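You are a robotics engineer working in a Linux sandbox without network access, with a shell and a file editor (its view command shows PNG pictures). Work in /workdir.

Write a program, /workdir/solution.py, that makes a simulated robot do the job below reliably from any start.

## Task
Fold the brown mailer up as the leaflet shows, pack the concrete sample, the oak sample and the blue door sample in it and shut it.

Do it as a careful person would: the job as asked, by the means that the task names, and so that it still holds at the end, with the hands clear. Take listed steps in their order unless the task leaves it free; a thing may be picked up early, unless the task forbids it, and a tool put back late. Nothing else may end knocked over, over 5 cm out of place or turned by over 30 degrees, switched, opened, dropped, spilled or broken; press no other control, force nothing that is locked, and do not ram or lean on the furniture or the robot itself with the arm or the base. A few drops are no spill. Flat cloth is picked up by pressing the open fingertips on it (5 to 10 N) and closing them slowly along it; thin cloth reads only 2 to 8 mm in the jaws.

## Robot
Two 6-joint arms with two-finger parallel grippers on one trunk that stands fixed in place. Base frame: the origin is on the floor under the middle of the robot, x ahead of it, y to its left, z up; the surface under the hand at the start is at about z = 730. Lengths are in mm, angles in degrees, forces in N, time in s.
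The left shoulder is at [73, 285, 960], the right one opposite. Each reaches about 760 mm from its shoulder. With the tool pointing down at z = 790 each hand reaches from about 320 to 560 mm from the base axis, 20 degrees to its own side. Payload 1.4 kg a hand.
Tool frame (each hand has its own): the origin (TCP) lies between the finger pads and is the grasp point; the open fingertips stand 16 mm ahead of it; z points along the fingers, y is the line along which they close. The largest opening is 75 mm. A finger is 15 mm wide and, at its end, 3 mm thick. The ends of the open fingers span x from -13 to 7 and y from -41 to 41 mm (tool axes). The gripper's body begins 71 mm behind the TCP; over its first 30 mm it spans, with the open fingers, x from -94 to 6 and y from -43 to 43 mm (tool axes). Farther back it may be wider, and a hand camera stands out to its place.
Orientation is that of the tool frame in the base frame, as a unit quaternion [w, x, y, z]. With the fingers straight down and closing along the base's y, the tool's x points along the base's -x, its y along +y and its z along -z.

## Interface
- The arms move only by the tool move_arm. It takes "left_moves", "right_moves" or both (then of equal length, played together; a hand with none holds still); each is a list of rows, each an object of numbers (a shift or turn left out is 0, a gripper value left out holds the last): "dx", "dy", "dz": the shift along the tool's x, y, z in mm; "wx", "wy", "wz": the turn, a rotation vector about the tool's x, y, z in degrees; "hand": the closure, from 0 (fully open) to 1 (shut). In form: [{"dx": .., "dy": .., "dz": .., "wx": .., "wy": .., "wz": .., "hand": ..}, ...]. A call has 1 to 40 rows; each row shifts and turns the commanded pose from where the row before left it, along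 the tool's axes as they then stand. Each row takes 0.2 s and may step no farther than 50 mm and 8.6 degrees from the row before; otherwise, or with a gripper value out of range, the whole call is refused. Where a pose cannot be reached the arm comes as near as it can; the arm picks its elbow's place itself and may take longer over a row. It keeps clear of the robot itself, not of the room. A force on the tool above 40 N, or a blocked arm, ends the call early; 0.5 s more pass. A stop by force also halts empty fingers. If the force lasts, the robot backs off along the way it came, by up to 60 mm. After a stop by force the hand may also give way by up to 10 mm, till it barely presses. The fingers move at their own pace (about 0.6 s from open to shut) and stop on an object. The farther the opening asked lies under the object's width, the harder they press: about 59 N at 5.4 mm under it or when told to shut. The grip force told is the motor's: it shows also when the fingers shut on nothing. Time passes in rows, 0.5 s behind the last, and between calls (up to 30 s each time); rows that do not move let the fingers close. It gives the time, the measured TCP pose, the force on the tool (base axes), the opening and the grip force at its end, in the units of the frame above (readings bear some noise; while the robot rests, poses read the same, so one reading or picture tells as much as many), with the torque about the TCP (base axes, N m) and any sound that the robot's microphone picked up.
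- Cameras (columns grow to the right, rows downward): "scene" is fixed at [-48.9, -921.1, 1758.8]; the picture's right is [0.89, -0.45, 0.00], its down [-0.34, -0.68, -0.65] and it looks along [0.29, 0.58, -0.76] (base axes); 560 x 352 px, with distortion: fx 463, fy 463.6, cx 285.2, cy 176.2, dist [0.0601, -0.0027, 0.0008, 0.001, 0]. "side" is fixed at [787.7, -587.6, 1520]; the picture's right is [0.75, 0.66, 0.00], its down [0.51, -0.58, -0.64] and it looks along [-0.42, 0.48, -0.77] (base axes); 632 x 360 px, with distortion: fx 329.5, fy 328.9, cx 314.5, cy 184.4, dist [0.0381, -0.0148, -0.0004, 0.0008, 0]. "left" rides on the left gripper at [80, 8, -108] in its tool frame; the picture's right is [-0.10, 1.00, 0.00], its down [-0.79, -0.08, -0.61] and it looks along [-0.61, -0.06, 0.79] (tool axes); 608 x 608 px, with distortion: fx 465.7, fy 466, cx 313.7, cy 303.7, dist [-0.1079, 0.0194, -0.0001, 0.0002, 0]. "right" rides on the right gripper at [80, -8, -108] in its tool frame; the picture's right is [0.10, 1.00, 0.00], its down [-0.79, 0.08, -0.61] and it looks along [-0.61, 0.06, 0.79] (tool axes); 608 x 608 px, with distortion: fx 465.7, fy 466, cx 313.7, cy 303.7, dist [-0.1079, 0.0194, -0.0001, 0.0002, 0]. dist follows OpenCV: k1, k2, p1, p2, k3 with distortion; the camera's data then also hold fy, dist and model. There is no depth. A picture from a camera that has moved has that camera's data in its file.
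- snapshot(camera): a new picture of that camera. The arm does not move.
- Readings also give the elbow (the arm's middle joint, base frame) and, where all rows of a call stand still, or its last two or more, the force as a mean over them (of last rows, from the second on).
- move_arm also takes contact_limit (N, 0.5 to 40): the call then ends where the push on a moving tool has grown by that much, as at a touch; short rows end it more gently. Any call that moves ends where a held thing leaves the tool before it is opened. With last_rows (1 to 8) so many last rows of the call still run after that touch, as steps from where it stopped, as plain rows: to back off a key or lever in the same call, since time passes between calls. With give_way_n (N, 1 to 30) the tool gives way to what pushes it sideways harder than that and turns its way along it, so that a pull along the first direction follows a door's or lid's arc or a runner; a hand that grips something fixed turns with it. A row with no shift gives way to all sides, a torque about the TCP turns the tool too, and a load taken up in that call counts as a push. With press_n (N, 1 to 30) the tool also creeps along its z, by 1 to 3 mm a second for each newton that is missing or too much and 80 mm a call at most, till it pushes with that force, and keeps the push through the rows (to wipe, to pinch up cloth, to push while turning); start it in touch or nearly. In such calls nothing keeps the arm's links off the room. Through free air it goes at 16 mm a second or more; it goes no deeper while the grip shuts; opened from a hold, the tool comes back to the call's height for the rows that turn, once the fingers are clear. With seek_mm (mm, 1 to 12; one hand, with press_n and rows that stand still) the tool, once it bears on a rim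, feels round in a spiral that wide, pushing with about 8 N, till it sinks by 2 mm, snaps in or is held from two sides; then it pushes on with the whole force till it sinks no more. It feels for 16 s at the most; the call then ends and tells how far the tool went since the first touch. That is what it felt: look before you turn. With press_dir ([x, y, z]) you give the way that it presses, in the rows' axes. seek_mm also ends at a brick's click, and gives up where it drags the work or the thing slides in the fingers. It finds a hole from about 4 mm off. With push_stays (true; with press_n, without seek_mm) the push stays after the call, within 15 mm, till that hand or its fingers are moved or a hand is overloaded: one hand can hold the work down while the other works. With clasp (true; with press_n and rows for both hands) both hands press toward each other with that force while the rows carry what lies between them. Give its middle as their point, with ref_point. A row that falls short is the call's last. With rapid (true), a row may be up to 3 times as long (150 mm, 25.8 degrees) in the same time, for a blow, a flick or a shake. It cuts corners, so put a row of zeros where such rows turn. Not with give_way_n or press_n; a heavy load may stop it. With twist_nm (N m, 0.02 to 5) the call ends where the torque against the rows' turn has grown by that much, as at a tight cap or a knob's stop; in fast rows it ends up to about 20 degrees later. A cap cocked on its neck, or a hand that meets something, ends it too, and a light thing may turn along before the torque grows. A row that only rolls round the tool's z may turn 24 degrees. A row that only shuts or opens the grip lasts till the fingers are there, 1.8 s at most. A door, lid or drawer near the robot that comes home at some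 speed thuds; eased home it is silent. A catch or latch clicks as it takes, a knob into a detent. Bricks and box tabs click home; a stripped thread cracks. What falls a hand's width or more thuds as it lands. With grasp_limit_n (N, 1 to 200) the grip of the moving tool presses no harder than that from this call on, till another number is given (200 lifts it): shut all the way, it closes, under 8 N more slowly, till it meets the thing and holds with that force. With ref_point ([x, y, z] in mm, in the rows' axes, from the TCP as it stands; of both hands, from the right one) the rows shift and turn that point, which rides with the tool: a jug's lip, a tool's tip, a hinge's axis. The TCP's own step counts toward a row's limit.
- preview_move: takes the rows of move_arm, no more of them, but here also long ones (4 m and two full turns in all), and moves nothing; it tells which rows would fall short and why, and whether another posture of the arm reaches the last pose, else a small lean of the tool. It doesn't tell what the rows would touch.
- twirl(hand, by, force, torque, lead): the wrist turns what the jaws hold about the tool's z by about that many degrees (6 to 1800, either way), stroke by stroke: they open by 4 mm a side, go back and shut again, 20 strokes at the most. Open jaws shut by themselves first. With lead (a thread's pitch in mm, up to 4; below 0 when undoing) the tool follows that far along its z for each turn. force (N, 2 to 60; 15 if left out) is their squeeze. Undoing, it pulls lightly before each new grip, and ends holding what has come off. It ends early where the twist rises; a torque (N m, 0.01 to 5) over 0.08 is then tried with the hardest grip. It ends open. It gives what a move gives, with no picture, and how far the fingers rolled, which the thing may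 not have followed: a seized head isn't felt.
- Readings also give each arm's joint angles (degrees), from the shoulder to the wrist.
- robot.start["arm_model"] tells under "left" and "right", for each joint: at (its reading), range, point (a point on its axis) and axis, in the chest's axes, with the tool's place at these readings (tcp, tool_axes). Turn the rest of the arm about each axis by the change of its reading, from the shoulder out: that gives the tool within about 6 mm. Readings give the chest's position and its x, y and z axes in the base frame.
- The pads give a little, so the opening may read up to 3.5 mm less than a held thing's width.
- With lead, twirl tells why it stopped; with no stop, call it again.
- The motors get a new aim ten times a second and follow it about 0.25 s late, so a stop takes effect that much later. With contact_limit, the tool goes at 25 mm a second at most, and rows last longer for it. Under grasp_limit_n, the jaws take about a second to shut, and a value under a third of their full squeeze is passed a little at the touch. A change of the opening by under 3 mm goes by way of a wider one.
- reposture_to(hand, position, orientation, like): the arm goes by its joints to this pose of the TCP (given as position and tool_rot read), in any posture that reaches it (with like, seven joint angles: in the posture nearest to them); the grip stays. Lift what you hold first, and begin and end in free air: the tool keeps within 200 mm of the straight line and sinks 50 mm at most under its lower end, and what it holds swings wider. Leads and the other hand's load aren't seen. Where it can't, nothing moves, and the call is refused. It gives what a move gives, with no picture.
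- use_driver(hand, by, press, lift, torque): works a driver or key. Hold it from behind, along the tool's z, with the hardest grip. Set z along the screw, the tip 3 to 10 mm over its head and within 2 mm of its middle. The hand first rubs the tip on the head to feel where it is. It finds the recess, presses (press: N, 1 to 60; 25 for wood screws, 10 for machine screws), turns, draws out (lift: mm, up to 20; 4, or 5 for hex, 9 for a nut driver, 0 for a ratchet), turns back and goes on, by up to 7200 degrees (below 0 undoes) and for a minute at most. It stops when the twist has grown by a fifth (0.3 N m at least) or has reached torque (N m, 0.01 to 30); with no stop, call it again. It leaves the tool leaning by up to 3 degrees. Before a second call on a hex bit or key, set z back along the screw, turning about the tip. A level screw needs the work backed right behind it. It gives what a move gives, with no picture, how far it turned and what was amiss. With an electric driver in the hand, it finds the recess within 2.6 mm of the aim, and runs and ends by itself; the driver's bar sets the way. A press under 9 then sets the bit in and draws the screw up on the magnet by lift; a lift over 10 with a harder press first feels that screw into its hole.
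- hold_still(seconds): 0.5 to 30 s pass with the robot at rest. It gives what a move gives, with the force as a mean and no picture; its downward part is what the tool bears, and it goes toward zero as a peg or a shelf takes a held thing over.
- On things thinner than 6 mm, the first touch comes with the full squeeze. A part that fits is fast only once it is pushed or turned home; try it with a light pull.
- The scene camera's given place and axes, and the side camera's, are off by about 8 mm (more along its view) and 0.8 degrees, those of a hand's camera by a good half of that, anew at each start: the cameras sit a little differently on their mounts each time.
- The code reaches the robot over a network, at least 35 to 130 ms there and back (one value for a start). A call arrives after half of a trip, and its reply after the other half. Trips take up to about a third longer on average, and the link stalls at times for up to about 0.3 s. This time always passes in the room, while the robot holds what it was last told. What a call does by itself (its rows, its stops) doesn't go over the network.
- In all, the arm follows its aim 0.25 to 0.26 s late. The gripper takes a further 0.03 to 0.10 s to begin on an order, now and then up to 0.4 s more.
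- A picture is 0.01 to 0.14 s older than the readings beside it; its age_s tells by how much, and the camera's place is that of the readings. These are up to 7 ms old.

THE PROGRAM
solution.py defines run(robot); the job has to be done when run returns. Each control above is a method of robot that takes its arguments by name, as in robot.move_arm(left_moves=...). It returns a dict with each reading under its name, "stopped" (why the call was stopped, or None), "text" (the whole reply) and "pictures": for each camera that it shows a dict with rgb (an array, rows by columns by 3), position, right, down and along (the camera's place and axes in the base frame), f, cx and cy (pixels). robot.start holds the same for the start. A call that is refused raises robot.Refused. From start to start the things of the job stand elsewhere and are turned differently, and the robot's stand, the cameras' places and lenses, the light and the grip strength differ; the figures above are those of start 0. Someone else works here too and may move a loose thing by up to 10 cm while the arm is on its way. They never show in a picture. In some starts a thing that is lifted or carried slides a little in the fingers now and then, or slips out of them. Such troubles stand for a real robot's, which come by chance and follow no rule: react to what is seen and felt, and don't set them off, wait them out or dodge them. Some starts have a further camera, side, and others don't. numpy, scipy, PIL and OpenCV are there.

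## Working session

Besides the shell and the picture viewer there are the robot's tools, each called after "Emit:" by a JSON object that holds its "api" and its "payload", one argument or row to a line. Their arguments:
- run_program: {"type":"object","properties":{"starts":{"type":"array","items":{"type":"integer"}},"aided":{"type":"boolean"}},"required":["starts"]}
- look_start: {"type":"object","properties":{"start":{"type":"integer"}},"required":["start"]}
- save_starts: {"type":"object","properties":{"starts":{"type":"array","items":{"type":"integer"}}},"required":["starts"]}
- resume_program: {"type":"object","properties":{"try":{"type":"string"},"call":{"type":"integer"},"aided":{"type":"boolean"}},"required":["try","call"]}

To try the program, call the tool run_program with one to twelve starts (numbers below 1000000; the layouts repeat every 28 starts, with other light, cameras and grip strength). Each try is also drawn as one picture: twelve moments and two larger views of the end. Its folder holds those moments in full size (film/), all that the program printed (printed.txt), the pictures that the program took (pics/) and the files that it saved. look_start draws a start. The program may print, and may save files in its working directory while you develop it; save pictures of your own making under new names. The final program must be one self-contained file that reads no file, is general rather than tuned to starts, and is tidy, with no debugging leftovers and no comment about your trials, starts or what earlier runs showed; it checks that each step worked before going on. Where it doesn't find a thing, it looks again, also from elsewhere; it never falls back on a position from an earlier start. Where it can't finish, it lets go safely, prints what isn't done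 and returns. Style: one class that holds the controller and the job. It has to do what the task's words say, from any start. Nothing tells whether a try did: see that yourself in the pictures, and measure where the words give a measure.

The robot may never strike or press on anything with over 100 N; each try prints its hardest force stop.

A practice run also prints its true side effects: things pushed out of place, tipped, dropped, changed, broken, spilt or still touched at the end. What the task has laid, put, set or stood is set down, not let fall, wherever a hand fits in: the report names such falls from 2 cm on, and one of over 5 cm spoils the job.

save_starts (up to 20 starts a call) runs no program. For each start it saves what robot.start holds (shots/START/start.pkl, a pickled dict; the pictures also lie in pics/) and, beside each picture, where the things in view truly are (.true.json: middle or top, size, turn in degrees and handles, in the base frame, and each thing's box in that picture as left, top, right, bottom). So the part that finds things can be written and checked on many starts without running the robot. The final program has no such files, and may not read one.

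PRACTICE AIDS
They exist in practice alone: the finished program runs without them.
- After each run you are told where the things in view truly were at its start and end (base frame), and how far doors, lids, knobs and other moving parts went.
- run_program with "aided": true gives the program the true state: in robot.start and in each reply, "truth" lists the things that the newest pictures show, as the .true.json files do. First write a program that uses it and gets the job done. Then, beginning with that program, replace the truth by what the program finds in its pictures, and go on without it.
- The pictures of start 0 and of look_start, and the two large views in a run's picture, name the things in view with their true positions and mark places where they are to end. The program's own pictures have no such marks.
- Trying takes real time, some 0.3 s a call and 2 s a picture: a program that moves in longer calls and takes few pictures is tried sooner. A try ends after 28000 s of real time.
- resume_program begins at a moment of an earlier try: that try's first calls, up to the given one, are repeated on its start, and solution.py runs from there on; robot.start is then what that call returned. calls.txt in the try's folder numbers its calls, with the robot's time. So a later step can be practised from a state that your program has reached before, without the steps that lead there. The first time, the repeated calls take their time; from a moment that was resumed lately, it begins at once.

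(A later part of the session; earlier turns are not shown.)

Emit:
{"api": "run_program", "payload": {
  "starts": [188,104,48,160,151,153,159,163],
  "aided": true
}}

```text
start 188: the program ran to its end; ended at 1430 s after 801 calls; force stops 0; side effects: none; picture: runs/088_start188/film.png
truly, at the start (base frame, mm): brown mailer middle [250.0, -352.0, 731.0], turned 139.0 degrees; concrete sample middle [272.0, 1.0, 738.0], turned -116.0 degrees; brown mailer inside top [248.0, -355.0, 733.0], turned 139.0 degrees; oak sample middle [385.0, -35.0, 738.0], turned -144.0 degrees; blue door sample middle [409.0, -147.0, 738.0], turned 61.0 degrees; brown mailer front wall middle [314.0, -278.0, 731.0], turned to 0.0 degrees (shut 90.0, open 0.0); brown mailer back wall middle [186.0, -427.0, 731.0], turned to -0.0 degrees (shut 90.0, open 0.0); brown mailer right outer wall middle [144.0, -261.0, 731.0], turned to 0.0 degrees (shut 90.0, open 0.0); brown mailer right front ear middle [216.0, -196.0, 731.0], turned to -0.0 degrees (shut 90.0, open 0.0); brown mailer left outer wall middle [357.0, -443.0, 731.0], turned to 0.0 degrees (shut 90.0, open 0.0); brown mailer left front ear middle [410.0, -362.0, 731.0], turned to -0.0 degrees (shut 90.0, open 0.0); brown mailer right wall top middle [114.0, -235.0, 731.0], turned to 0.0 degrees (shut 90.0, open 0.0); soap pump flange middle [491.0, 180.0, 760.0], turned -135.0 degrees; brown mailer left back ear middle [284.0, -509.0, 731.0], turned to 0.0 degrees (shut 90.0, open 0.0); brown mailer left wall top middle [387.0, -469.0, 731.0], turned to 0.0 degrees (shut 90.0, open 0.0); brown mailer lid middle [124.0, -500.0, 731.0], turned to -0.0 degrees (shut 90.0, open 0.0)
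truly, at the end (base frame, mm): brown mailer middle [365.0, -64.0, 731.0], turned -105.0 degrees; concrete sample middle [377.0, -2.0, 741.0], turned 71.0 degrees; brown mailer inside top [369.0, -65.0, 733.0], turned -105.0 degrees; oak sample middle [344.0, -120.0, 741.0], turned 80.0 degrees; blue door sample middle [363.0, -61.0, 741.0], turned 76.0 degrees; brown mailer left wall top middle [391.0, 33.0, 805.0], turned to 83.4 degrees (shut 90.0, open 0.0); brown mailer right wall top middle [339.0, -161.0, 805.0], turned to 84.0 degrees (shut 90.0, open 0.0); brown mailer left front ear middle [356.0, 42.0, 768.0], turned to 89.5 degrees (shut 90.0, open 0.0); brown mailer left lid wing middle [390.0, 24.0, 775.0], turned to 91.1 degrees (shut 90.0, open 0.0); brown mailer left outer wall middle [391.0, 36.0, 768.0], turned to 89.7 degrees (shut 90.0, open 0.0); brown mailer left inner wall middle [390.0, 29.0, 769.0], turned to 96.0 degrees (shut 90.0, open 0.0); brown mailer right outer wall middle [338.0, -164.0, 768.0], turned to 89.7 degrees (shut 90.0, open 0.0); brown mailer right lid wing middle [343.0, -152.0, 775.0], turned to 91.9 degrees (shut 90.0, open 0.0); brown mailer right front ear middle [304.0, -151.0, 768.0], turned to 89.5 degrees (shut 90.0, open 0.0); brown mailer right inner wall middle [340.0, -157.0, 769.0], turned to 95.4 degrees (shut 90.0, open 0.0); spout bush middle [407.0, 124.0, 747.0], turned -135.0 degrees
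truly, parts that move: brown mailer front wall turns from 90 (shut) to 0 (open) degrees: 0 at the start, 0 to 146.2 on the way, 86.3 at the end; brown mailer back wall turns from 90 (shut) to 0 (open) degrees: -0 at the start, -0 to 91.1 on the way, 91 at the end; brown mailer right outer wall turns from 90 (shut) to 0 (open) degrees: 0 at the start, -0.1 to 90.4 on the way, 89.7 at the end; brown mailer right front ear turns from 90 (shut) to 0 (open) degrees: -0 at the start, -26.7 to 148.5 on the way, 89.5 at the end; brown mailer left outer wall turns from 90 (shut) to 0 (open) degrees: 0 at the start, -0.3 to 90.3 on the way, 89.7 at the end; brown mailer left front ear turns from 90 (shut) to 0 (open) degrees: -0 at the start, -26.7 to 152.1 on the way, 89.5 at the end; brown mailer right wall top turns from 90 (shut) to 0 (open) degrees: 0 at the start, -0.5 to 99.1 on the way, 84 at the end; brown mailer left back ear turns from 90 (shut) to 0 (open) degrees: 0 at the start, -1.2 to 153.9 on the way, 89.6 at the end
While I tried to pack the samples: the fingers missed the oak sample
The mailer is folded, packed and shut.
t1429 {'front': 86, 'Rfe': 90, 'Ro': 90, 'Lfe': 90, 'back': 91, 'Lo': 90, 'Rt': 84, 'Lt': 83, 'Li': 96, 'Ri': 95, 'Rbe': 90, 'Lbe': 90, 'Rw': 92, 'lid': 91, 'Lw': 91, 'tuck': 88}

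start 104: the program ran to its end; ended at 1635 s after 949 calls; force stops 0; side effects: none; picture: runs/088_start104/film.png
truly, at the start (base frame, mm): brown mailer middle [250.0, -352.0, 731.0], turned 139.0 degrees; concrete sample middle [272.0, 1.0, 738.0], turned -116.0 degrees; brown mailer inside top [248.0, -355.0, 733.0], turned 139.0 degrees; oak sample middle [385.0, -34.0, 738.0], turned -144.0 degrees; blue door sample middle [409.0, -147.0, 738.0], turned 61.0 degrees; soap pump flange middle [491.0, 181.0, 760.0], turned -135.0 degrees; brown mailer back wall middle [187.0, -427.0, 731.0], turned to -0.0 degrees (shut 90.0, open 0.0); brown mailer front wall middle [314.0, -278.0, 731.0], turned to 0.0 degrees (shut 90.0, open 0.0); brown mailer left outer wall middle [357.0, -443.0, 731.0], turned to 0.0 degrees (shut 90.0, open 0.0); spout bush middle [407.0, 124.0, 747.0], turned -135.0 degrees; brown mailer left back ear middle [285.0, -508.0, 731.0], turned to 0.0 degrees (shut 90.0, open 0.0); brown mailer right outer wall middle [144.0, -261.0, 731.0], turned to 0.0 degrees (shut 90.0, open 0.0); brown mailer left front ear middle [410.0, -362.0, 731.0], turned to -0.0 degrees (shut 90.0, open 0.0); soap pump middle [541.0, 131.0, 778.0], turned -135.0 degrees; brown mailer right back ear middle [91.0, -342.0, 731.0], turned to 0.0 degrees (shut 90.0, open 0.0); brown mailer left wall top middle [387.0, -469.0, 731.0], turned to 0.0 degrees (shut 90.0, open 0.0)
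truly, at the end (base frame, mm): brown mailer middle [274.0, -124.0, 731.0], turned -118.0 degrees; concrete sample middle [311.0, -104.0, 741.0], turned 62.0 degrees; brown mailer inside top [278.0, -125.0, 733.0], turned -118.0 degrees; oak sample middle [117.0, -682.0, 746.0], turned 14.0 degrees; blue door sample middle [167.0, -682.0, 738.0], turned 15.0 degrees; brown mailer right lid wing middle [255.0, -248.0, 859.0], turned to -9.6 degrees (shut 90.0, open 0.0); brown mailer tuck flap middle [269.0, -121.0, 938.0], turned to -2.6 degrees (shut 90.0, open 0.0); brown mailer lid middle [308.0, -141.0, 856.0], turned to 34.1 degrees (shut 90.0, open 0.0); brown mailer right wall top middle [227.0, -212.0, 805.0], turned to 82.8 degrees (shut 90.0, open 0.0); brown mailer left lid wing middle [364.0, -36.0, 857.0], turned to -1.1 degrees (shut 90.0, open 0.0); brown mailer right back ear middle [260.0, -229.0, 769.0], turned to 89.5 degrees (shut 90.0, open 0.0); brown mailer left wall top middle [322.0, -35.0, 805.0], turned to 85.8 degrees (shut 90.0, open 0.0); brown mailer right outer wall middle [226.0, -215.0, 768.0], turned to 89.6 degrees (shut 90.0, open 0.0); brown mailer right inner wall middle [229.0, -209.0, 769.0], turned to 96.6 degrees (shut 90.0, open 0.0); brown mailer right front ear middle [195.0, -195.0, 768.0], turned to 89.5 degrees (shut 90.0, open 0.0); spout bush middle [378.0, 93.0, 747.0], turned -136.0 degrees
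truly, parts that move: brown mailer back wall turns from 90 (shut) to 0 (open) degrees: -0 at the start, -0 to 86.6 on the way, 85.4 at the end; brown mailer front wall turns from 90 (shut) to 0 (open) degrees: 0 at the start, 0 to 147.2 on the way, 86.2 at the end; brown mailer left outer wall turns from 90 (shut) to 0 (open) degrees: 0 at the start, -0.3 to 90.4 on the way, 89.6 at the end; brown mailer left back ear turns from 90 (shut) to 0 (open) degrees: 0 at the start, -1.2 to 155.2 on the way, 89.5 at the end; brown mailer right outer wall turns from 90 (shut) to 0 (open) degrees: 0 at the start, -0.2 to 90.3 on the way, 89.6 at the end; brown mailer left front ear turns from 90 (shut) to 0 (open) degrees: -0 at the start, -27.9 to 154 on the way, 89.5 at the end; brown mailer right back ear turns from 90 (shut) to 0 (open) degrees: 0 at the start, -3.7 to 152.8 on the way, 89.5 at the end; brown mailer left wall top turns from 90 (shut) to 0 (open) degrees: 0 at the start, 0 to 98.7 on the way, 85.8 at the end
While I tried to pack the samples: stopped in row 10 (right hand): the held thing left the tool; the commanded pose is now the measured one
While I tried to pack the samples: the oak sample is not where it was
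While I tried to move the mailer: a pose was out of reach
While I tried to move the mailer: a pose was out of reach
While I tried to move the mailer: a pose was out of reach
While I tried to move the mailer: a pose was out of reach
While I tried to pack the samples: I could not move the mailer
While I tried to move the mailer: a pose was out of reach
While I tried to move the mailer: a pose was out of reach
While I tried to move the mailer: a pose was out of reach
While I tried to move the mailer: a pose was out of reach
While I tried to pack the samples: I could not move the mailer
While I tried to move the mailer: a pose was out of reach
While I tried to move the mailer: a pose was out of reach
While I tried to move the mailer: a pose was out of reach
While I tried to move the mailer: a pose was out of reach
While I tried to pack the samples: I could not move the mailer
While I tried to move the mailer: a pose was out of reach
While I tried to move the mailer: a pose was out of reach
While I tried to move the mailer: a pose was out of reach
While I tried to move the mailer: a pose was out of reach
While I tried to pack the samples: I could not move the mailer
Stopped: the oak sample is not in sight. Not done: packing the samples, shutting the mailer.
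t1635 {'front': 86, 'Rfe': 90, 'Ro': 90, 'Lfe': 90, 'back': 85, 'Lo': 90, 'Rt': 83, 'Rbe': 90, 'Lt': 86, 'Li': 94, 'Ri': 97, 'Lbe': 90, 'Rw': -10, 'lid': 34, 'tuck': -3, 'Lw': -1}

start 48: the program ran to its end; ended at 1338 s after 773 calls; force stops 0; side effects: none; picture: runs/088_start48/film.png
truly, at the start (base frame, mm): brown mailer middle [250.0, -352.0, 731.0], turned 139.0 degrees; concrete sample middle [272.0, 1.0, 738.0], turned -116.0 degrees; brown mailer inside top [248.0, -355.0, 733.0], turned 139.0 degrees; oak sample middle [385.0, -35.0, 738.0], turned -144.0 degrees; blue door sample middle [409.0, -147.0, 738.0], turned 61.0 degrees; brown mailer front wall middle [314.0, -278.0, 731.0], turned to 0.0 degrees (shut 90.0, open 0.0); brown mailer left outer wall middle [357.0, -443.0, 731.0], turned to 0.0 degrees (shut 90.0, open 0.0); brown mailer left front ear middle [410.0, -362.0, 731.0], turned to -0.0 degrees (shut 90.0, open 0.0); soap pump flange middle [491.0, 180.0, 760.0], turned -135.0 degrees; brown mailer back wall middle [186.0, -427.0, 731.0], turned to -0.0 degrees (shut 90.0, open 0.0); brown mailer right front ear middle [216.0, -196.0, 731.0], turned to -0.0 degrees (shut 90.0, open 0.0); brown mailer right outer wall middle [144.0, -261.0, 731.0], turned to 0.0 degrees (shut 90.0, open 0.0); brown mailer left wall top middle [387.0, -469.0, 731.0], turned to 0.0 degrees (shut 90.0, open 0.0); brown mailer left back ear middle [284.0, -509.0, 731.0], turned to 0.0 degrees (shut 90.0, open 0.0); spout bush middle [407.0, 124.0, 747.0], turned -135.0 degrees; brown mailer right wall top middle [114.0, -235.0, 731.0], turned to 0.0 degrees (shut 90.0, open 0.0)
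truly, at the end (base frame, mm): brown mailer middle [362.0, -62.0, 731.0], turned -105.0 degrees; concrete sample middle [371.0, -1.0, 741.0], turned 72.0 degrees; brown mailer inside top [366.0, -63.0, 733.0], turned -105.0 degrees; oak sample middle [345.0, -121.0, 741.0], turned 81.0 degrees; blue door sample middle [360.0, -60.0, 741.0], turned 75.0 degrees; brown mailer left wall top middle [388.0, 35.0, 805.0], turned to 83.5 degrees (shut 90.0, open 0.0); brown mailer right wall top middle [336.0, -158.0, 805.0], turned to 82.0 degrees (shut 90.0, open 0.0); brown mailer left front ear middle [353.0, 44.0, 768.0], turned to 89.5 degrees (shut 90.0, open 0.0); brown mailer left lid wing middle [387.0, 27.0, 775.0], turned to 90.2 degrees (shut 90.0, open 0.0); brown mailer left outer wall middle [389.0, 38.0, 768.0], turned to 89.7 degrees (shut 90.0, open 0.0); brown mailer left inner wall middle [387.0, 31.0, 769.0], turned to 95.9 degrees (shut 90.0, open 0.0); brown mailer right lid wing middle [339.0, -151.0, 775.0], turned to 90.6 degrees (shut 90.0, open 0.0); brown mailer right outer wall middle [335.0, -162.0, 768.0], turned to 89.7 degrees (shut 90.0, open 0.0); brown mailer right front ear middle [301.0, -149.0, 768.0], turned to 89.5 degrees (shut 90.0, open 0.0); spout bush middle [407.0, 124.0, 747.0], turned -135.0 degrees; brown mailer right inner wall middle [337.0, -155.0, 769.0], turned to 97.4 degrees (shut 90.0, open 0.0)
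truly, parts that move: brown mailer front wall turns from 90 (shut) to 0 (open) degrees: 0 at the start, -0.1 to 146.6 on the way, 86.4 at the end; brown mailer left outer wall turns from 90 (shut) to 0 (open) degrees: 0 at the start, -0.2 to 90.4 on the way, 89.7 at the end; brown mailer left front ear turns from 90 (shut) to 0 (open) degrees: -0 at the start, -27.9 to 148.9 on the way, 89.5 at the end; brown mailer back wall turns from 90 (shut) to 0 (open) degrees: -0 at the start, -0 to 91.1 on the way, 91 at the end; brown mailer right front ear turns from 90 (shut) to 0 (open) degrees: -0 at the start, -27.9 to 149.1 on the way, 89.5 at the end; brown mailer right outer wall turns from 90 (shut) to 0 (open) degrees: 0 at the start, -0.1 to 90.3 on the way, 89.7 at the end; brown mailer left wall top turns from 90 (shut) to 0 (open) degrees: 0 at the start, 0 to 95.8 on the way, 83.5 at the end; brown mailer left back ear turns from 90 (shut) to 0 (open) degrees: 0 at the start, -1.2 to 153.3 on the way, 89.6 at the end
While I tried to pack the samples: the fingers missed the concrete sample
The mailer is folded, packed and shut.
t1338 {'front': 86, 'Rfe': 90, 'Ro': 90, 'Lfe': 90, 'back': 91, 'Lo': 90, 'Rt': 82, 'Lt': 84, 'Li': 96, 'Ri': 97, 'Lbe': 90, 'Rw': 91, 'lid': 91, 'Lw': 90, 'tuck': 88, 'Rbe': 90}

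start 160: the program ran to its end; ended at 1353 s after 746 calls; force stops 0; side effects: none; picture: runs/088_start160/film.png
truly, at the start (base frame, mm): brown mailer middle [250.0, -352.0, 731.0], turned 139.0 degrees; concrete sample middle [272.0, 1.0, 738.0], turned -116.0 degrees; brown mailer inside top [248.0, -355.0, 733.0], turned 139.0 degrees; oak sample middle [385.0, -35.0, 738.0], turned -144.0 degrees; blue door sample middle [409.0, -147.0, 738.0], turned 61.0 degrees; brown mailer left outer wall middle [357.0, -443.0, 731.0], turned to 0.0 degrees (shut 90.0, open 0.0); brown mailer left wall top middle [387.0, -469.0, 731.0], turned to 0.0 degrees (shut 90.0, open 0.0); brown mailer left front ear middle [410.0, -362.0, 731.0], turned to -0.0 degrees (shut 90.0, open 0.0); brown mailer left back ear middle [284.0, -509.0, 731.0], turned to 0.0 degrees (shut 90.0, open 0.0); brown mailer front wall middle [314.0, -278.0, 731.0], turned to 0.0 degrees (shut 90.0, open 0.0); brown mailer back wall middle [186.0, -427.0, 731.0], turned to -0.0 degrees (shut 90.0, open 0.0); brown mailer left inner wall middle [417.0, -495.0, 731.0], turned to 0.0 degrees (shut 90.0, open 0.0); spout bush middle [407.0, 124.0, 747.0], turned -135.0 degrees; spout trim ring middle [456.0, 74.0, 736.0], turned -135.0 degrees; brown mailer left lid wing middle [214.0, -578.0, 731.0], turned to 0.0 degrees (shut 90.0, open 0.0); brown mailer right front ear middle [216.0, -196.0, 731.0], turned to -0.0 degrees (shut 90.0, open 0.0)
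truly, at the end (base frame, mm): brown mailer middle [363.0, -62.0, 731.0], turned -106.0 degrees; concrete sample middle [376.0, -1.0, 741.0], turned 70.0 degrees; brown mailer inside top [367.0, -63.0, 733.0], turned -106.0 degrees; oak sample middle [343.0, -117.0, 741.0], turned 76.0 degrees; blue door sample middle [363.0, -60.0, 741.0], turned 75.0 degrees; brown mailer left wall top middle [390.0, 35.0, 805.0], turned to 83.6 degrees (shut 90.0, open 0.0); brown mailer right wall top middle [336.0, -158.0, 805.0], turned to 81.5 degrees (shut 90.0, open 0.0); brown mailer left front ear middle [356.0, 45.0, 768.0], turned to 89.5 degrees (shut 90.0, open 0.0); brown mailer left lid wing middle [389.0, 27.0, 775.0], turned to 89.2 degrees (shut 90.0, open 0.0); brown mailer left outer wall middle [391.0, 38.0, 768.0], turned to 89.7 degrees (shut 90.0, open 0.0); brown mailer left inner wall middle [389.0, 31.0, 769.0], turned to 95.8 degrees (shut 90.0, open 0.0); brown mailer right lid wing middle [340.0, -150.0, 775.0], turned to 91.2 degrees (shut 90.0, open 0.0); brown mailer right outer wall middle [335.0, -161.0, 768.0], turned to 89.7 degrees (shut 90.0, open 0.0); spout bush middle [407.0, 124.0, 747.0], turned -135.0 degrees; brown mailer right front ear middle [301.0, -148.0, 768.0], turned to 89.5 degrees (shut 90.0, open 0.0); brown mailer lid middle [363.0, -62.0, 802.0], turned to 91.2 degrees (shut 90.0, open 0.0)
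truly, parts that move: brown mailer left outer wall turns from 90 (shut) to 0 (open) degrees: 0 at the start, -0.1 to 90.4 on the way, 89.7 at the end; brown mailer left wall top turns from 90 (shut) to 0 (open) degrees: 0 at the start, 0 to 94 on the way, 83.6 at the end; brown mailer left front ear turns from 90 (shut) to 0 (open) degrees: -0 at the start, -27.9 to 149.5 on the way, 89.5 at the end; brown mailer left back ear turns from 90 (shut) to 0 (open) degrees: 0 at the start, -1.2 to 154 on the way, 89.6 at the end; brown mailer front wall turns from 90 (shut) to 0 (open) degrees: 0 at the start, 0 to 147.1 on the way, 86.7 at the end; brown mailer back wall turns from 90 (shut) to 0 (open) degrees: -0 at the start, -0 to 91.1 on the way, 91 at the end; brown mailer left inner wall turns from 90 (shut) to 0 (open) degrees: 0 at the start, 0 to 111.2 on the way, 95.8 at the end; brown mailer left lid wing turns from 90 (shut) to 0 (open) degrees: 0 at the start, 0 to 168.6 on the way, 89.2 at the end
The mailer is folded, packed and shut.
t1352 {'Rfe': 90, 'front': 87, 'Lfe': 90, 'back': 91, 'Lo': 90, 'Lt': 84, 'Ro': 90, 'Li': 96, 'Ri': 98, 'Rbe': 90, 'Rt': 82, 'Lbe': 90, 'lid': 91, 'Rw': 91, 'Lw': 89, 'tuck': 88}

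start 151: the program ran to its end; ended at 1109 s after 641 calls; force stops 0; side effects: none; picture: runs/088_start151/film.png
truly, at the start (base frame, mm): brown mailer middle [477.0, -145.0, 731.0], turned -116.0 degrees; concrete sample middle [398.0, 241.0, 738.0], turned -155.0 degrees; brown mailer inside top [480.0, -147.0, 733.0], turned -116.0 degrees; oak sample middle [566.0, 195.0, 738.0], turned 126.0 degrees; blue door sample middle [710.0, 123.0, 738.0], turned -139.0 degrees; brown mailer front wall middle [389.0, -101.0, 731.0], turned to 0.0 degrees (shut 90.0, open 0.0); brown mailer right front ear middle [334.0, -216.0, 731.0], turned to -0.0 degrees (shut 90.0, open 0.0); soap pump flange middle [370.0, 425.0, 760.0], turned -90.0 degrees; brown mailer left front ear middle [447.0, 12.0, 731.0], turned to -0.0 degrees (shut 90.0, open 0.0); soap pump middle [440.0, 425.0, 778.0], turned -90.0 degrees; brown mailer right outer wall middle [415.0, -270.0, 731.0], turned to 0.0 degrees (shut 90.0, open 0.0); spout bush middle [350.0, 325.0, 747.0], turned -90.0 degrees; brown mailer right wall top middle [397.0, -306.0, 731.0], turned to 0.0 degrees (shut 90.0, open 0.0); brown mailer left outer wall middle [539.0, -20.0, 731.0], turned to 0.0 degrees (shut 90.0, open 0.0); swivel spout middle [559.0, 387.0, 842.0], turned 50.0 degrees; brown mailer right inner wall middle [379.0, -341.0, 731.0], turned to 0.0 degrees (shut 90.0, open 0.0)
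truly, at the end (base frame, mm): brown mailer middle [394.0, -46.0, 731.0], turned -90.0 degrees; concrete sample middle [391.0, -109.0, 741.0], turned -86.0 degrees; brown mailer inside top [398.0, -46.0, 733.0], turned -90.0 degrees; oak sample middle [393.0, 13.0, 741.0], turned 85.0 degrees; blue door sample middle [389.0, -49.0, 741.0], turned -90.0 degrees; brown mailer left wall top middle [393.0, 54.0, 805.0], turned to 82.8 degrees (shut 90.0, open 0.0); brown mailer left front ear middle [357.0, 54.0, 768.0], turned to 89.5 degrees (shut 90.0, open 0.0); brown mailer left lid wing middle [395.0, 45.0, 775.0], turned to 91.3 degrees (shut 90.0, open 0.0); brown mailer right wall top middle [394.0, -146.0, 805.0], turned to 84.7 degrees (shut 90.0, open 0.0); brown mailer left outer wall middle [393.0, 57.0, 768.0], turned to 89.7 degrees (shut 90.0, open 0.0); brown mailer left inner wall middle [393.0, 50.0, 769.0], turned to 96.6 degrees (shut 90.0, open 0.0); brown mailer lid middle [394.0, -46.0, 802.0], turned to 91.2 degrees (shut 90.0, open 0.0); brown mailer left back ear middle [427.0, 54.0, 766.0], turned to 89.6 degrees (shut 90.0, open 0.0); brown mailer right front ear middle [357.0, -146.0, 768.0], turned to 89.5 degrees (shut 90.0, open 0.0); brown mailer front wall middle [330.0, -46.0, 768.0], turned to 86.4 degrees (shut 90.0, open 0.0); brown mailer tuck flap middle [335.0, -46.0, 767.0], turned to 88.4 degrees (shut 90.0, open 0.0)
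truly, parts that move: brown mailer front wall turns from 90 (shut) to 0 (open) degrees: 0 at the start, 0 to 147.4 on the way, 86.4 at the end; brown mailer right front ear turns from 90 (shut) to 0 (open) degrees: -0 at the start, -28.6 to 150.3 on the way, 89.5 at the end; brown mailer left front ear turns from 90 (shut) to 0 (open) degrees: -0 at the start, -28.6 to 149.7 on the way, 89.5 at the end; brown mailer right outer wall turns from 90 (shut) to 0 (open) degrees: 0 at the start, -0.8 to 90.3 on the way, 89.6 at the end; brown mailer right wall top turns from 90 (shut) to 0 (open) degrees: 0 at the start, -0.1 to 97.8 on the way, 84.7 at the end; brown mailer left outer wall turns from 90 (shut) to 0 (open) degrees: 0 at the start, -0.1 to 90.3 on the way, 89.7 at the end; brown mailer right inner wall turns from 90 (shut) to 0 (open) degrees: 0 at the start, 0 to 111.4 on the way, 94.7 at the end; brown mailer back wall turns from 90 (shut) to 0 (open) degrees: -0 at the start, -0.1 to 91.1 on the way, 91 at the end
The mailer is folded, packed and shut.
t1109 {'front': 86, 'Rfe': 90, 'Lfe': 90, 'Ro': 90, 'Rt': 85, 'Lo': 90, 'Ri': 95, 'back': 91, 'Lt': 83, 'Rbe': 90, 'Li': 97, 'Lbe': 90, 'Lw': 91, 'Rw': 91, 'lid': 91, 'tuck': 88}

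start 153: the program ran to its end; ended at 1035 s after 607 calls; force stops 1, the hardest at 40 N; side effects: none; picture: runs/088_start153/film.png
truly, at the start (base frame, mm): brown mailer middle [429.0, -192.0, 731.0], turned -70.0 degrees; concrete sample middle [605.0, 153.0, 738.0], turned -66.0 degrees; brown mailer inside top [433.0, -190.0, 733.0], turned -70.0 degrees; oak sample middle [341.0, 138.0, 738.0], turned 105.0 degrees; blue door sample middle [496.0, 288.0, 738.0], turned 1.0 degrees; brown mailer left inner wall middle [355.0, 15.0, 731.0], turned to 0.0 degrees (shut 90.0, open 0.0); brown mailer left wall top middle [368.0, -22.0, 731.0], turned to 0.0 degrees (shut 90.0, open 0.0); brown mailer left outer wall middle [382.0, -60.0, 731.0], turned to 0.0 degrees (shut 90.0, open 0.0); brown mailer left front ear middle [295.0, -104.0, 731.0], turned to -0.0 degrees (shut 90.0, open 0.0); brown mailer front wall middle [337.0, -225.0, 731.0], turned to 0.0 degrees (shut 90.0, open 0.0); brown mailer left back ear middle [477.0, -39.0, 731.0], turned to 0.0 degrees (shut 90.0, open 0.0); spout bush middle [300.0, 375.0, 747.0], turned -90.0 degrees; spout trim ring middle [370.0, 375.0, 736.0], turned -90.0 degrees; soap nozzle middle [461.0, 361.0, 742.0], turned 80.0 degrees; brown mailer left lid wing middle [572.0, -13.0, 731.0], turned to 0.0 degrees (shut 90.0, open 0.0); brown mailer right front ear middle [382.0, -344.0, 731.0], turned to -0.0 degrees (shut 90.0, open 0.0)
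truly, at the end (base frame, mm): brown mailer middle [392.0, -39.0, 731.0], turned -90.0 degrees; concrete sample middle [391.0, -99.0, 741.0], turned -86.0 degrees; brown mailer inside top [396.0, -39.0, 733.0], turned -90.0 degrees; oak sample middle [390.0, 21.0, 741.0], turned 85.0 degrees; blue door sample middle [389.0, -39.0, 741.0], turned -91.0 degrees; brown mailer left wall top middle [393.0, 61.0, 805.0], turned to 82.6 degrees (shut 90.0, open 0.0); brown mailer left front ear middle [357.0, 61.0, 768.0], turned to 89.5 degrees (shut 90.0, open 0.0); brown mailer left lid wing middle [394.0, 53.0, 775.0], turned to 90.6 degrees (shut 90.0, open 0.0); brown mailer left outer wall middle [393.0, 64.0, 768.0], turned to 89.7 degrees (shut 90.0, open 0.0); brown mailer left inner wall middle [393.0, 57.0, 769.0], turned to 96.8 degrees (shut 90.0, open 0.0); brown mailer right wall top middle [391.0, -139.0, 805.0], turned to 83.9 degrees (shut 90.0, open 0.0); brown mailer lid middle [392.0, -39.0, 802.0], turned to 91.2 degrees (shut 90.0, open 0.0); brown mailer left back ear middle [426.0, 61.0, 766.0], turned to 89.6 degrees (shut 90.0, open 0.0); brown mailer front wall middle [328.0, -39.0, 768.0], turned to 86.6 degrees (shut 90.0, open 0.0); brown mailer tuck flap middle [333.0, -39.0, 767.0], turned to 88.4 degrees (shut 90.0, open 0.0); brown mailer right front ear middle [355.0, -139.0, 768.0], turned to 89.5 degrees (shut 90.0, open 0.0)
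truly, parts that move: brown mailer left inner wall turns from 90 (shut) to 0 (open) degrees: 0 at the start, 0 to 111.6 on the way, 96.8 at the end; brown mailer left wall top turns from 90 (shut) to 0 (open) degrees: 0 at the start, -0.8 to 97.2 on the way, 82.6 at the end; brown mailer left outer wall turns from 90 (shut) to 0 (open) degrees: 0 at the start, -0.3 to 90.4 on the way, 89.7 at the end; brown mailer left front ear turns from 90 (shut) to 0 (open) degrees: -0 at the start, -26.2 to 150.6 on the way, 89.5 at the end; brown mailer front wall turns from 90 (shut) to 0 (open) degrees: 0 at the start, 0 to 146.1 on the way, 86.6 at the end; brown mailer left back ear turns from 90 (shut) to 0 (open) degrees: 0 at the start, -3.8 to 155.3 on the way, 89.6 at the end; brown mailer left lid wing turns from 90 (shut) to 0 (open) degrees: 0 at the start, 0 to 172 on the way, 90.6 at the end; brown mailer right front ear turns from 90 (shut) to 0 (open) degrees: -0 at the start, -26.2 to 151.7 on the way, 89.5 at the end
While I tried to move the mailer: stopped in row 11 (right hand): the force on the tool passed its limit at 40 N (the readings are from after the stop); the commanded pose is now the measured one
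The mailer is folded, packed and shut.
t1035 {'Li': 97, 'Lt': 83, 'Lo': 90, 'Lfe': 90, 'Lbe': 90, 'Lw': 91, 'front': 87, 'Rfe': 90, 'Ro': 90, 'Rt': 84, 'Ri': 96, 'back': 91, 'lid': 91, 'tuck': 88, 'Rbe': 90, 'Rw': 91}

start 159: the program ran to its end; ended at 1078 s after 612 calls; force stops 0; side effects: none; picture: runs/088_start159/film.png
truly, at the start (base frame, mm): brown mailer middle [431.0, -119.0, 731.0], turned -110.0 degrees; concrete sample middle [376.0, 306.0, 738.0], turned -140.0 degrees; brown mailer inside top [435.0, -120.0, 733.0], turned -110.0 degrees; oak sample middle [504.0, 248.0, 738.0], turned 136.0 degrees; blue door sample middle [634.0, 187.0, 738.0], turned 118.0 degrees; brown mailer front wall middle [339.0, -86.0, 731.0], turned to 0.0 degrees (shut 90.0, open 0.0); brown mailer right front ear middle [297.0, -206.0, 731.0], turned to -0.0 degrees (shut 90.0, open 0.0); brown mailer left front ear middle [383.0, 34.0, 731.0], turned to -0.0 degrees (shut 90.0, open 0.0); soap pump flange middle [370.0, 525.0, 760.0], turned -90.0 degrees; spout bush middle [350.0, 425.0, 747.0], turned -90.0 degrees; brown mailer right outer wall middle [384.0, -250.0, 731.0], turned to -0.0 degrees (shut 90.0, open 0.0); brown mailer left outer wall middle [478.0, 13.0, 731.0], turned to 0.0 degrees (shut 90.0, open 0.0); soap pump middle [440.0, 525.0, 778.0], turned -90.0 degrees; brown mailer right wall top middle [370.0, -288.0, 731.0], turned to 0.0 degrees (shut 90.0, open 0.0); brown mailer back wall middle [523.0, -152.0, 731.0], turned to -0.0 degrees (shut 90.0, open 0.0); brown mailer left wall top middle [492.0, 51.0, 731.0], turned to 0.0 degrees (shut 90.0, open 0.0)
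truly, at the end (base frame, mm): brown mailer middle [384.0, -42.0, 731.0], turned -91.0 degrees; concrete sample middle [377.0, -104.0, 741.0], turned -93.0 degrees; brown mailer inside top [388.0, -42.0, 733.0], turned -91.0 degrees; oak sample middle [386.0, 18.0, 741.0], turned 86.0 degrees; blue door sample middle [381.0, -45.0, 741.0], turned 88.0 degrees; brown mailer left wall top middle [385.0, 58.0, 805.0], turned to 83.2 degrees (shut 90.0, open 0.0); brown mailer left front ear middle [349.0, 58.0, 768.0], turned to 89.5 degrees (shut 90.0, open 0.0); brown mailer right wall top middle [383.0, -142.0, 805.0], turned to 85.8 degrees (shut 90.0, open 0.0); brown mailer left lid wing middle [386.0, 49.0, 775.0], turned to 91.9 degrees (shut 90.0, open 0.0); brown mailer left outer wall middle [385.0, 61.0, 768.0], turned to 89.7 degrees (shut 90.0, open 0.0); brown mailer left inner wall middle [385.0, 54.0, 769.0], turned to 96.2 degrees (shut 90.0, open 0.0); brown mailer lid middle [384.0, -42.0, 802.0], turned to 91.2 degrees (shut 90.0, open 0.0); brown mailer left back ear middle [418.0, 58.0, 766.0], turned to 89.6 degrees (shut 90.0, open 0.0); brown mailer right front ear middle [347.0, -142.0, 768.0], turned to 89.5 degrees (shut 90.0, open 0.0); brown mailer front wall middle [320.0, -42.0, 768.0], turned to 86.6 degrees (shut 90.0, open 0.0); brown mailer tuck flap middle [325.0, -42.0, 767.0], turned to 88.4 degrees (shut 90.0, open 0.0)
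truly, parts that move: brown mailer front wall turns from 90 (shut) to 0 (open) degrees: 0 at the start, 0 to 148.5 on the way, 86.6 at the end; brown mailer right front ear turns from 90 (shut) to 0 (open) degrees: -0 at the start, -33.4 to 153 on the way, 89.5 at the end; brown mailer left front ear turns from 90 (shut) to 0 (open) degrees: -0 at the start, -33.4 to 148.2 on the way, 89.5 at the end; brown mailer right outer wall turns from 90 (shut) to 0 (open) degrees: -0 at the start, -0.8 to 90.3 on the way, 89.6 at the end; brown mailer left outer wall turns from 90 (shut) to 0 (open) degrees: 0 at the start, -0.4 to 90.4 on the way, 89.7 at the end; brown mailer right wall top turns from 90 (shut) to 0 (open) degrees: 0 at the start, -0.1 to 98.5 on the way, 85.8 at the end; brown mailer back wall turns from 90 (shut) to 0 (open) degrees: -0 at the start, -0.1 to 91.1 on the way, 91 at the end; brown mailer left wall top turns from 90 (shut) to 0 (open) degrees: 0 at the start, -0.8 to 98.5 on the way, 83.2 at the end
While I tried to pack the samples: the fingers missed the concrete sample
The mailer is folded, packed and shut.
t1078 {'front': 87, 'Rfe': 90, 'Lfe': 90, 'Ro': 90, 'Lo': 90, 'Rt': 86, 'back': 91, 'Lt': 83, 'Ri': 94, 'Rbe': 90, 'Lbe': 90, 'Li': 96, 'Lw': 92, 'lid': 91, 'Rw': 89, 'tuck': 88}

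start 163: the program ran to its end; ended at 1074 s after 616 calls; force stops 0; side effects: none; picture: runs/088_start163/film.png
truly, at the start (base frame, mm): brown mailer middle [404.0, -186.0, 731.0], turned -155.0 degrees; concrete sample middle [251.0, 102.0, 738.0], turned -29.0 degrees; brown mailer inside top [406.0, -190.0, 733.0], turned -155.0 degrees; oak sample middle [550.0, 175.0, 738.0], turned -23.0 degrees; blue door sample middle [396.0, 81.0, 738.0], turned -168.0 degrees; brown mailer right front ear middle [248.0, -153.0, 731.0], turned to -0.0 degrees (shut 90.0, open 0.0); brown mailer front wall middle [363.0, -97.0, 731.0], turned to 0.0 degrees (shut 90.0, open 0.0); brown mailer right outer wall middle [278.0, -245.0, 731.0], turned to -0.0 degrees (shut 90.0, open 0.0); soap nozzle middle [411.0, 261.0, 742.0], turned 80.0 degrees; spout bush middle [250.0, 275.0, 747.0], turned -90.0 degrees; spout trim ring middle [320.0, 275.0, 736.0], turned -90.0 degrees; brown mailer right wall top middle [242.0, -262.0, 731.0], turned to 0.0 degrees (shut 90.0, open 0.0); brown mailer left front ear middle [479.0, -44.0, 731.0], turned to -0.0 degrees (shut 90.0, open 0.0); swivel spout middle [459.0, 337.0, 842.0], turned 50.0 degrees; brown mailer right inner wall middle [206.0, -279.0, 731.0], turned to 0.0 degrees (shut 90.0, open 0.0); brown mailer right back ear middle [330.0, -328.0, 731.0], turned to 0.0 degrees (shut 90.0, open 0.0)
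truly, at the end (base frame, mm): brown mailer middle [397.0, -42.0, 731.0], turned -90.0 degrees; concrete sample middle [395.0, -101.0, 741.0], turned 95.0 degrees; brown mailer inside top [401.0, -42.0, 733.0], turned -90.0 degrees; oak sample middle [399.0, 20.0, 741.0], turned -95.0 degrees; blue door sample middle [397.0, -41.0, 741.0], turned -90.0 degrees; brown mailer left wall top middle [397.0, 59.0, 805.0], turned to 82.9 degrees (shut 90.0, open 0.0); brown mailer left front ear middle [361.0, 59.0, 769.0], turned to 89.5 degrees (shut 90.0, open 0.0); brown mailer right wall top middle [397.0, -142.0, 805.0], turned to 82.8 degrees (shut 90.0, open 0.0); brown mailer left lid wing middle [398.0, 51.0, 775.0], turned to 89.2 degrees (shut 90.0, open 0.0); brown mailer left outer wall middle [397.0, 62.0, 768.0], turned to 89.7 degrees (shut 90.0, open 0.0); brown mailer left inner wall middle [397.0, 55.0, 769.0], turned to 96.5 degrees (shut 90.0, open 0.0); swivel spout middle [461.0, 341.0, 842.0], turned 54.0 degrees; spout bush middle [250.0, 275.0, 747.0], turned -90.0 degrees; brown mailer lid middle [397.0, -42.0, 802.0], turned to 91.2 degrees (shut 90.0, open 0.0); brown mailer right front ear middle [361.0, -142.0, 769.0], turned to 89.5 degrees (shut 90.0, open 0.0); brown mailer left back ear middle [430.0, 59.0, 766.0], turned to 89.6 degrees (shut 90.0, open 0.0)
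truly, parts that move: brown mailer right front ear turns from 90 (shut) to 0 (open) degrees: -0 at the start, -23.3 to 150.1 on the way, 89.5 at the end; brown mailer front wall turns from 90 (shut) to 0 (open) degrees: 0 at the start, -0.3 to 145.1 on the way, 85.8 at the end; brown mailer right outer wall turns from 90 (shut) to 0 (open) degrees: -0 at the start, -0.1 to 90.3 on the way, 89.6 at the end; brown mailer right wall top turns from 90 (shut) to 0 (open) degrees: 0 at the start, -0.1 to 97.6 on the way, 82.8 at the end; brown mailer left front ear turns from 90 (shut) to 0 (open) degrees: -0 at the start, -23.3 to 151.7 on the way, 89.5 at the end; brown mailer right inner wall turns from 90 (shut) to 0 (open) degrees: 0 at the start, 0 to 110.5 on the way, 96.6 at the end; brown mailer right back ear turns from 90 (shut) to 0 (open) degrees: 0 at the start, -1.2 to 152.6 on the way, 89.6 at the end; brown mailer right lid wing turns from 90 (shut) to 0 (open) degrees: 0 at the start, 0 to 172 on the way, 91.6 at the end
The mailer is folded, packed and shut.
t1074 {'front': 86, 'Lfe': 90, 'Rfe': 90, 'Rt': 83, 'Rbe': 90, 'Ro': 90, 'Ri': 97, 'Rw': 92, 'back': 91, 'Lo': 90, 'Lt': 83, 'Li': 96, 'Lbe': 90, 'lid': 91, 'tuck': 88, 'Lw': 89}
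```

```bash
cd /workdir/runs; awk '/STEP roll the right/{p=1} p' 088_start104/log.txt | awk '/find_samples|samples/{q=1} q' | cut -c1-200 | head -120
```

```text
991    find_samples>view_from>watch_from r(-46 -333 329) e(0 1 0) F(1 1 1) w75 box(-2 -1 -1)  
993    find_samples>view_from>watch_from r(-108 -452 327) e(-1 -1 -1) F(1 1 0) w75  
995    find_samples>view_from>watch_from r(-218 -557 289) e(-0 1 0) F(-1 1 -1) w75  
1000    find_samples>view_from>watch_from r(-14 -252 330) e(-0 2 -2) F(-1 -1 -0) w75  
1003    find_samples>view_from>watch_from l(-222 165 250) e(0 -1 0) F(0 -0 -1) w75  
1006    find_samples>view_from>watch_from l(-165 271 258) e(-1 -1 -0) F(1 -0 0) w75  
1008    find_samples>view_from>watch_from l(-108 198 484) e(2 0 -1) F(0 -1 -1) w75  
1015    find_samples>view_from>watch_from l(-164 369 265) e(0 -1 -0) F(0 -1 1) w75  
1015 SAMPLES | concrete 1,-1/0 0.96 0.44 0.00 | oak 2,2/0 0.88 0.51 0.51 | blue 2,2/2 0.87 0.37 0.17
1023    grasp>close_look>fly r(-245 -636 86) e(1 -1 1) F(-1 2 0) w69  
1023 close concrete [ -47.5 -652.    73.5] 0,-1/0 0.98
1024    transfer>grasp r(-247 -678 28) e(1 0 -2) F(0 2 1) w69  
1025    transfer>grasp r(-248 -677 6) e(-0 1 0) F(-1 0 2) w69  
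1027    transfer>grasp r(-248 -679 6) e(-0 -0 0) F(1 1 3) w48  
1038    put_in>transfer r(0 36 120) e(-3 -1 -1) F(-2 -3 -2) w48  
1039    transfer>set_sample_down r(2 36 21) e(-1 -1 0) F(-2 -0 -0) w48  
1041    transfer>set_sample_down r(-0 35 7) e(-3 -2 -2) F(-0 -1 2) w48  
1042    transfer>set_sample_down r(2 37 8) e(-1 -0 -1) F(-1 0 0) w53  
1044    pack_one>put_in r(2 36 116) e(-1 -0 -3) F(-1 -0 -1) w53  
1044 inside con[-4.5 36.1 11. ]/0/0 oak[-121.7 -697.3    8. ]/-75/0 blu[ -23.5 -650.2    8. ]/-60/0
1046    look>park>watch_from l(-135 166 330) e(-0 -0 1) F(-0 1 -2) w75  
1053    look>park>watch_from r(-13 -254 332) e(0 0 -0) F(0 -0 1) w75  
1054 LOOK 37 [359.8 -59.6 -14.4] off [-1.7 -0.8 -0.6] n [0.7] front=86+0 back=86-0 Lt=86-3 Li=94+3 Lbe=90-3 Rw=-10+10 tuck=12+5
1059    grasp>close_look>fly r(-138 -656 85) e(0 1 -0) F(-0 -1 1) w69  
1059 close oak [  61.5 -702.5   90. ] 2,-0/0 0.93
1060    transfer>grasp r(-128 -698 31) e(1 1 1) F(-1 3 0) w69  
1062    transfer>grasp r(-128 -700 7) e(0 0 1) F(-0 -1 0) w69  
1063    transfer>grasp r(-128 -700 7) e(0 0 1) F(0 -1 0) w47  
1066 STOP stopped in row 10 (right hand): the held thing left the tool; the commanded pose is now the measured one
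1067    put_in>transfer r(-4 -621 48) e(0 0 0) F(0 3 -0) w0  
1069    pack>despite_trouble r(-4 -621 48) e(0 0 0) F(-0 -0 0) w52  
1070    pack>despite_trouble r(-5 -622 147) e(-2 -1 -1) F(0 -1 -1) w52  
1074    look>park>watch_from r(-13 -255 332) e(0 -1 0) F(0 0 -1) w75  
1075 LOOK 38 [359.7 -58.9 -14.3] off [-1.4 -1.5 -0.7] n [0.6] front=86+0 back=86-0 Lt=86-3 Li=94+3 Lbe=90-3 Rw=-10+10 tuck=12+5
1079    find_samples>view_from>watch_from r(-46 -333 329) e(0 1 0) F(1 0 1) w75  
1081    find_samples>view_from>watch_from r(-109 -451 327) e(-2 0 -1) F(-0 0 1) w75  
1083    find_samples>view_from>watch_from r(-218 -557 288) e(0 1 -1) F(0 1 -1) w75  
1088    find_samples>view_from>watch_from r(-14 -254 332) e(-0 0 -0) F(0 -0 1) w75  
1091    find_samples>view_from>watch_from l(-221 165 251) e(0 -1 1) F(0 0 -0) w75  
1094    find_samples>view_from>watch_from l(-165 270 257) e(-1 -2 -1) F(1 -1 1) w75  
1096    find_samples>view_from>watch_from l(-110 199 484) e(-1 1 -1) F(-2 -0 -2) w75  
1103    find_samples>view_from>watch_from l(-163 369 265) e(0 -1 -0) F(0 0 1) w75  
1103 SAMPLES | oak 3,-3/-2 0.66 0.52 0.51 | blue 4,2/0 0.58 0.18 0.12
1106    find_samples>view_from>watch_from l(-133 437 411) e(-1 -2 2) F(-1 -1 -2) w75  
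1106 SAMPLES | oak 376,858/31 0.50 0.50 0.41 | blue 4,2/0 0.58 0.15 0.12
1112    find_samples>view_from>watch_from l(-37 163 350) e(-1 -0 1) F(-1 0 0) w75  
1112 SAMPLES | oak 376,858/31 0.50 0.29 0.24 | blue 4,2/0 0.58 0.21 0.12
1112 nudge oak [493. 176. 135.] [-77.8 -77.8   0. ] [np.float64(21.046871871008094), np.float64(32.975961074129984)]
1112 CROWDED right 344
1134    drag>press_on>fly r(82 273 66) e(7 11 20) F(0 0 6) w0 tilt3 Lw=2 
1136    nudge>drag>press_on r(103 315 31) e(8 15 27) F(-0 2 10) w0 box(-7 -10 1) Lw=0 
1138    set_aside>nudge>drag r(34 202 18) e(5 12 14) F(2 5 3) w0 box(-30 -69 -4) Lw=2 
1140    nudge>drag>lift_off r(13 162 39) e(1 3 -1) F(2 3 -2) w0 box(-52 -110 -5) Lw=3 
1149    find_samples>view_from>watch_from r(-46 -334 330) e(1 0 1) F(1 0 2) w75 box(-65 -121 0) lid=-2 Lw=1 
1151    find_samples>view_from>watch_from r(-107 -450 328) e(0 1 -0) F(-0 1 -2) w75  
1153    find_samples>view_from>watch_from r(-217 -559 288) e(1 -1 -1) F(-1 -0 1) w75  
1158    find_samples>view_from>watch_from r(-14 -255 332) e(-0 -1 -0) F(0 -1 0) w75  
1160    find_samples>view_from>watch_from l(-221 167 251) e(0 0 0) F(0 0 1) w75  
1163    find_samples>view_from>watch_from l(-164 271 258) e(-0 -1 0) F(0 -1 1) w75  
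1166    find_samples>view_from>watch_from l(-109 197 486) e(0 -0 1) F(0 1 -1) w75  
1172    find_samples>view_from>watch_from l(-163 369 265) e(0 -1 1) F(-0 0 -0) w75  
1172 SAMPLES | oak 133,597/-35 0.71 0.50 0.50 | blue 4,2/0 0.59 0.12 0.01
1176    find_samples>view_from>watch_from l(-131 440 410) e(1 2 1) F(0 -0 1) w75  
1176 SAMPLES | oak 132,598/-38 0.65 0.50 0.50 | blue 4,2/0 0.59 0.12 0.07
1181    find_samples>view_from>watch_from l(-36 163 350) e(0 -0 1) F(0 -1 -0) w75  
1181 SAMPLES | oak 132,598/-38 0.65 0.50 0.33 | blue 4,2/0 0.59 0.12 0.07
1181 aside oak [249. -84.  66.] 2 (0, 0, -9) [ -48.  -650.  -107.1]
1186    grasp>close_look>fly r(-109 -54 98) e(5 -8 3) F(-1 0 7) w70 box(-75 -80 -14) back=85 Rt=83 lid=73 tuck=-21 Lw=-3 
1186 close oak [ 175. -109.  168.] 58,573/64 0.00
1188    look>park>watch_from l(-133 167 329) e(2 0 0) F(-0 0 -1) w75  
1192    look>park>watch_from r(-14 -255 334) e(-1 -0 1) F(0 0 -0) w75 box(-67 -84 -14) lid=34 tuck=-3 Lw=-1 
1193 LOOK 41 [ 275.6 -127.7  -28. ] off [-3.2  2.5 -0. ] n [ 7.3 37.5 43.4] front=86-4 back=85+21 Lt=86-3 Li=94+3 Lbe=90-3 Rw=-10+10 lid=34-39 tuck=-3+20
1197    find_samples>view_from>watch_from r(75 -234 330) e(-1 1 1) F(0 0 0) w75 box(-3 3 -0)  
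1200    find_samples>view_from>watch_from r(45 -364 328) e(-0 -1 1) F(0 -0 2) w75  
1202    find_samples>view_from>watch_from r(-36 -493 288) e(2 0 -0) F(-1 1 -2) w75  
1207    find_samples>view_from>watch_from r(88 -152 332) e(-1 -1 -0) F(-0 -0 -1) w75  
1210    find_samples>view_from>watch_from l(-212 209 252) e(1 -1 1) F(0 -0 1) w75  
1212    find_samples>view_from>watch_from l(-182 325 258) e(0 -0 0) F(-1 -0 -1) w75  
1215    find_samples>view_from>watch_from l(-109 266 484) e(1 0 -1) F(-1 -1 -1) w75  
1221    find_samples>view_from>watch_from l(-205 421 265) e(-1 0 -0) F(1 -0 -0) w75  
1221 SAMPLES | oak 376,857/30 0.49 0.49 0.35 | blue 4,1/-1 0.59 0.06 0.05
1225    find_samples>view_from>watch_from l(-189 493 410) e(2 -2 0) F(0 -1 -1) w75  
1225 SAMPLES | oak 377,856/30 0.48 0.32 0.23 | blue 4,1/-1 0.59 0.12 0.04
1230    find_samples>view_from>watch_from l(-34 251 348) e(-2 1 -1) F(-1 -1 -0) w75  
1230 SAMPLES | oak 377,856/30 0.48 0.30 0.27 | blue 4,1/-1 0.59 0.18 0.12
1230 STEP move the mailer
1237 STOP a pose was out of reach right hand out of reach, approached as far as the arm can: row 15 (row 15: the arm would meet the robot's body; short by 25.0 mm and 4.0 degrees)
1239    carry>fly r(-75 -54 137) e(0 0 0) F(-0 -0 1) w49  
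1240    withdraw>let_go r(-75 -54 137) e(0 0 0) F(-0 -0 0) w49  
1240    withdraw>let_go r(-75 -54 137) e(0 0 0) F(0 -1 0) w49  
1242    withdraw>let_go>lift_off r(-78 -89 224) e(-0 -0 -1) F(2 -1 -2) w49  
1244    look>park>watch_from l(-127 230 328) e(1 -0 -0) F(1 0 2) w75  
1247    look>park>watch_from r(92 -151 333) e(3 -1 1) F(1 0 2) w75  
1248 LOOK 44 [ 276.1 -127.8  -27.8] off [-3.7  2.4 -0.2] n [4.7 6.2 4.5] front=86-4 Ro=90+3 back=85+26 Lt=86-3 Li=94+3 Lbe=90+3 Rw=-10-13 lid=34-40 tuck=-3+16 Lw=-1-7
1248 STEP move the mailer
1256 STOP a pose was out of reach right hand out of reach, approached as far as the arm can: row 21 (row 21: the arm would meet the robot's body; short by 25.0 mm and 5.0 degrees)
1257    carry>fly r(-78 -48 136) e(0 0 0) F(-2 1 1) w49  
1258    withdraw>let_go r(-78 -48 136) e(0 0 0) F(-0 -0 -0) w49  
1259    withdraw>let_go r(-78 -48 136) e(0 0 0) F(-1 0 1) w49  
1261    withdraw>let_go>lift_off r(-77 -88 221) e(1 -1 -2) F(-1 -0 -2) w49  
1264    look>park>watch_from r(87 -150 332) e(-1 1 -0) F(1 -0 1) w75  
1264 LOOK 45 [ 276.5 -128.3  -28. ] off [-4.3  2.6 -0. ] n [2.3] front=86-4 Ro=90+3 back=85+26 Lt=86-3 Li=94+3 Lbe=90+3 Rw=-10-13 lid=34-40 tuck=-3+16 Lw=-1-7
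1264 STEP move the mailer
1271 STOP a pose was out of reach right hand out of reach, approached as far as the arm can: row 21 (row 21: the arm would meet the robot's body; short by 25.0 mm and 5.0 degrees)
1273    carry>fly r(-80 -46 136) e(-0 -0 -0) F(0 0 -0) w49  
1273    withdraw>let_go r(-80 -46 136) e(-0 -0 -0) F(0 0 0) w49  
1274    withdraw>let_go r(-80 -46 136) e(-0 -0 -0) F(0 -1 0) w49  
1276    withdraw>let_go>lift_off r(-79 -85 224) e(0 1 1) F(0 -1 -2) w49  
1279    look>park>watch_from r(88 -150 334) e(1 -0 2) F(1 1 1) w75  
1280 LOOK 46 [ 276.3 -128.6  -27.9] off [-4.2  2.9 -0.1] n [2.2] front=86-5 Ro=90+3 back=85+26 Lt=86-3 Li=94+3 Lbe=90+3 Rw=-10-13 lid=34-40 tuck=-3+16 Lw=-1-7
1280 STEP move the mailer
1286 STOP a pose was out of reach right hand out of reach, approached as far as the arm can: row 21 (row 21: the arm would meet the robot's body; short by 26.0 mm and 5.0 degrees)
1288    carry>fly r(-79 -49 136) e(0 0 0) F(0 -1 1) w49  
1289    withdraw>let_go r(-79 -49 136) e(0 0 0) F(0 -0 1) w49  
1289    withdraw>let_go r(-79 -49 136) e(0 0 0) F(-0 1 0) w49  
1291    withdraw>let_go>lift_off r(-78 -89 223) e(0 -0 1) F(-2 0 -2) w49  
1294    look>park>watch_from r(88 -151 333) e(-0 -1 1) F(-1 -1 -1) w75  
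1295 LOOK 47 [ 276.6 -127.9  -27.8] off [-4.1  2.3 -0.2] n [2.3] front=86-5 Ro=90+3 back=85+26 Lt=86-3 Li=94+3 Lbe=90+3 Rw=-10-13 lid=34-40 tuck=-3+16 Lw=-1-7
1295 LOOK 48 [ 276.7 -128.1  -27.8] off [-4.3  2.3 -0.2] n [2.2] front=86-5 Ro=90+3 back=85+26 Lt=86-3 Li=94+3 Lbe=90+3 Rw=-10-13 lid=34-40 tuck=-3+16 Lw=-1-7
1299    find_samples>view_from>watch_from r(75 -235 329) e(1 1 -1) F(1 0 1) w75  
```

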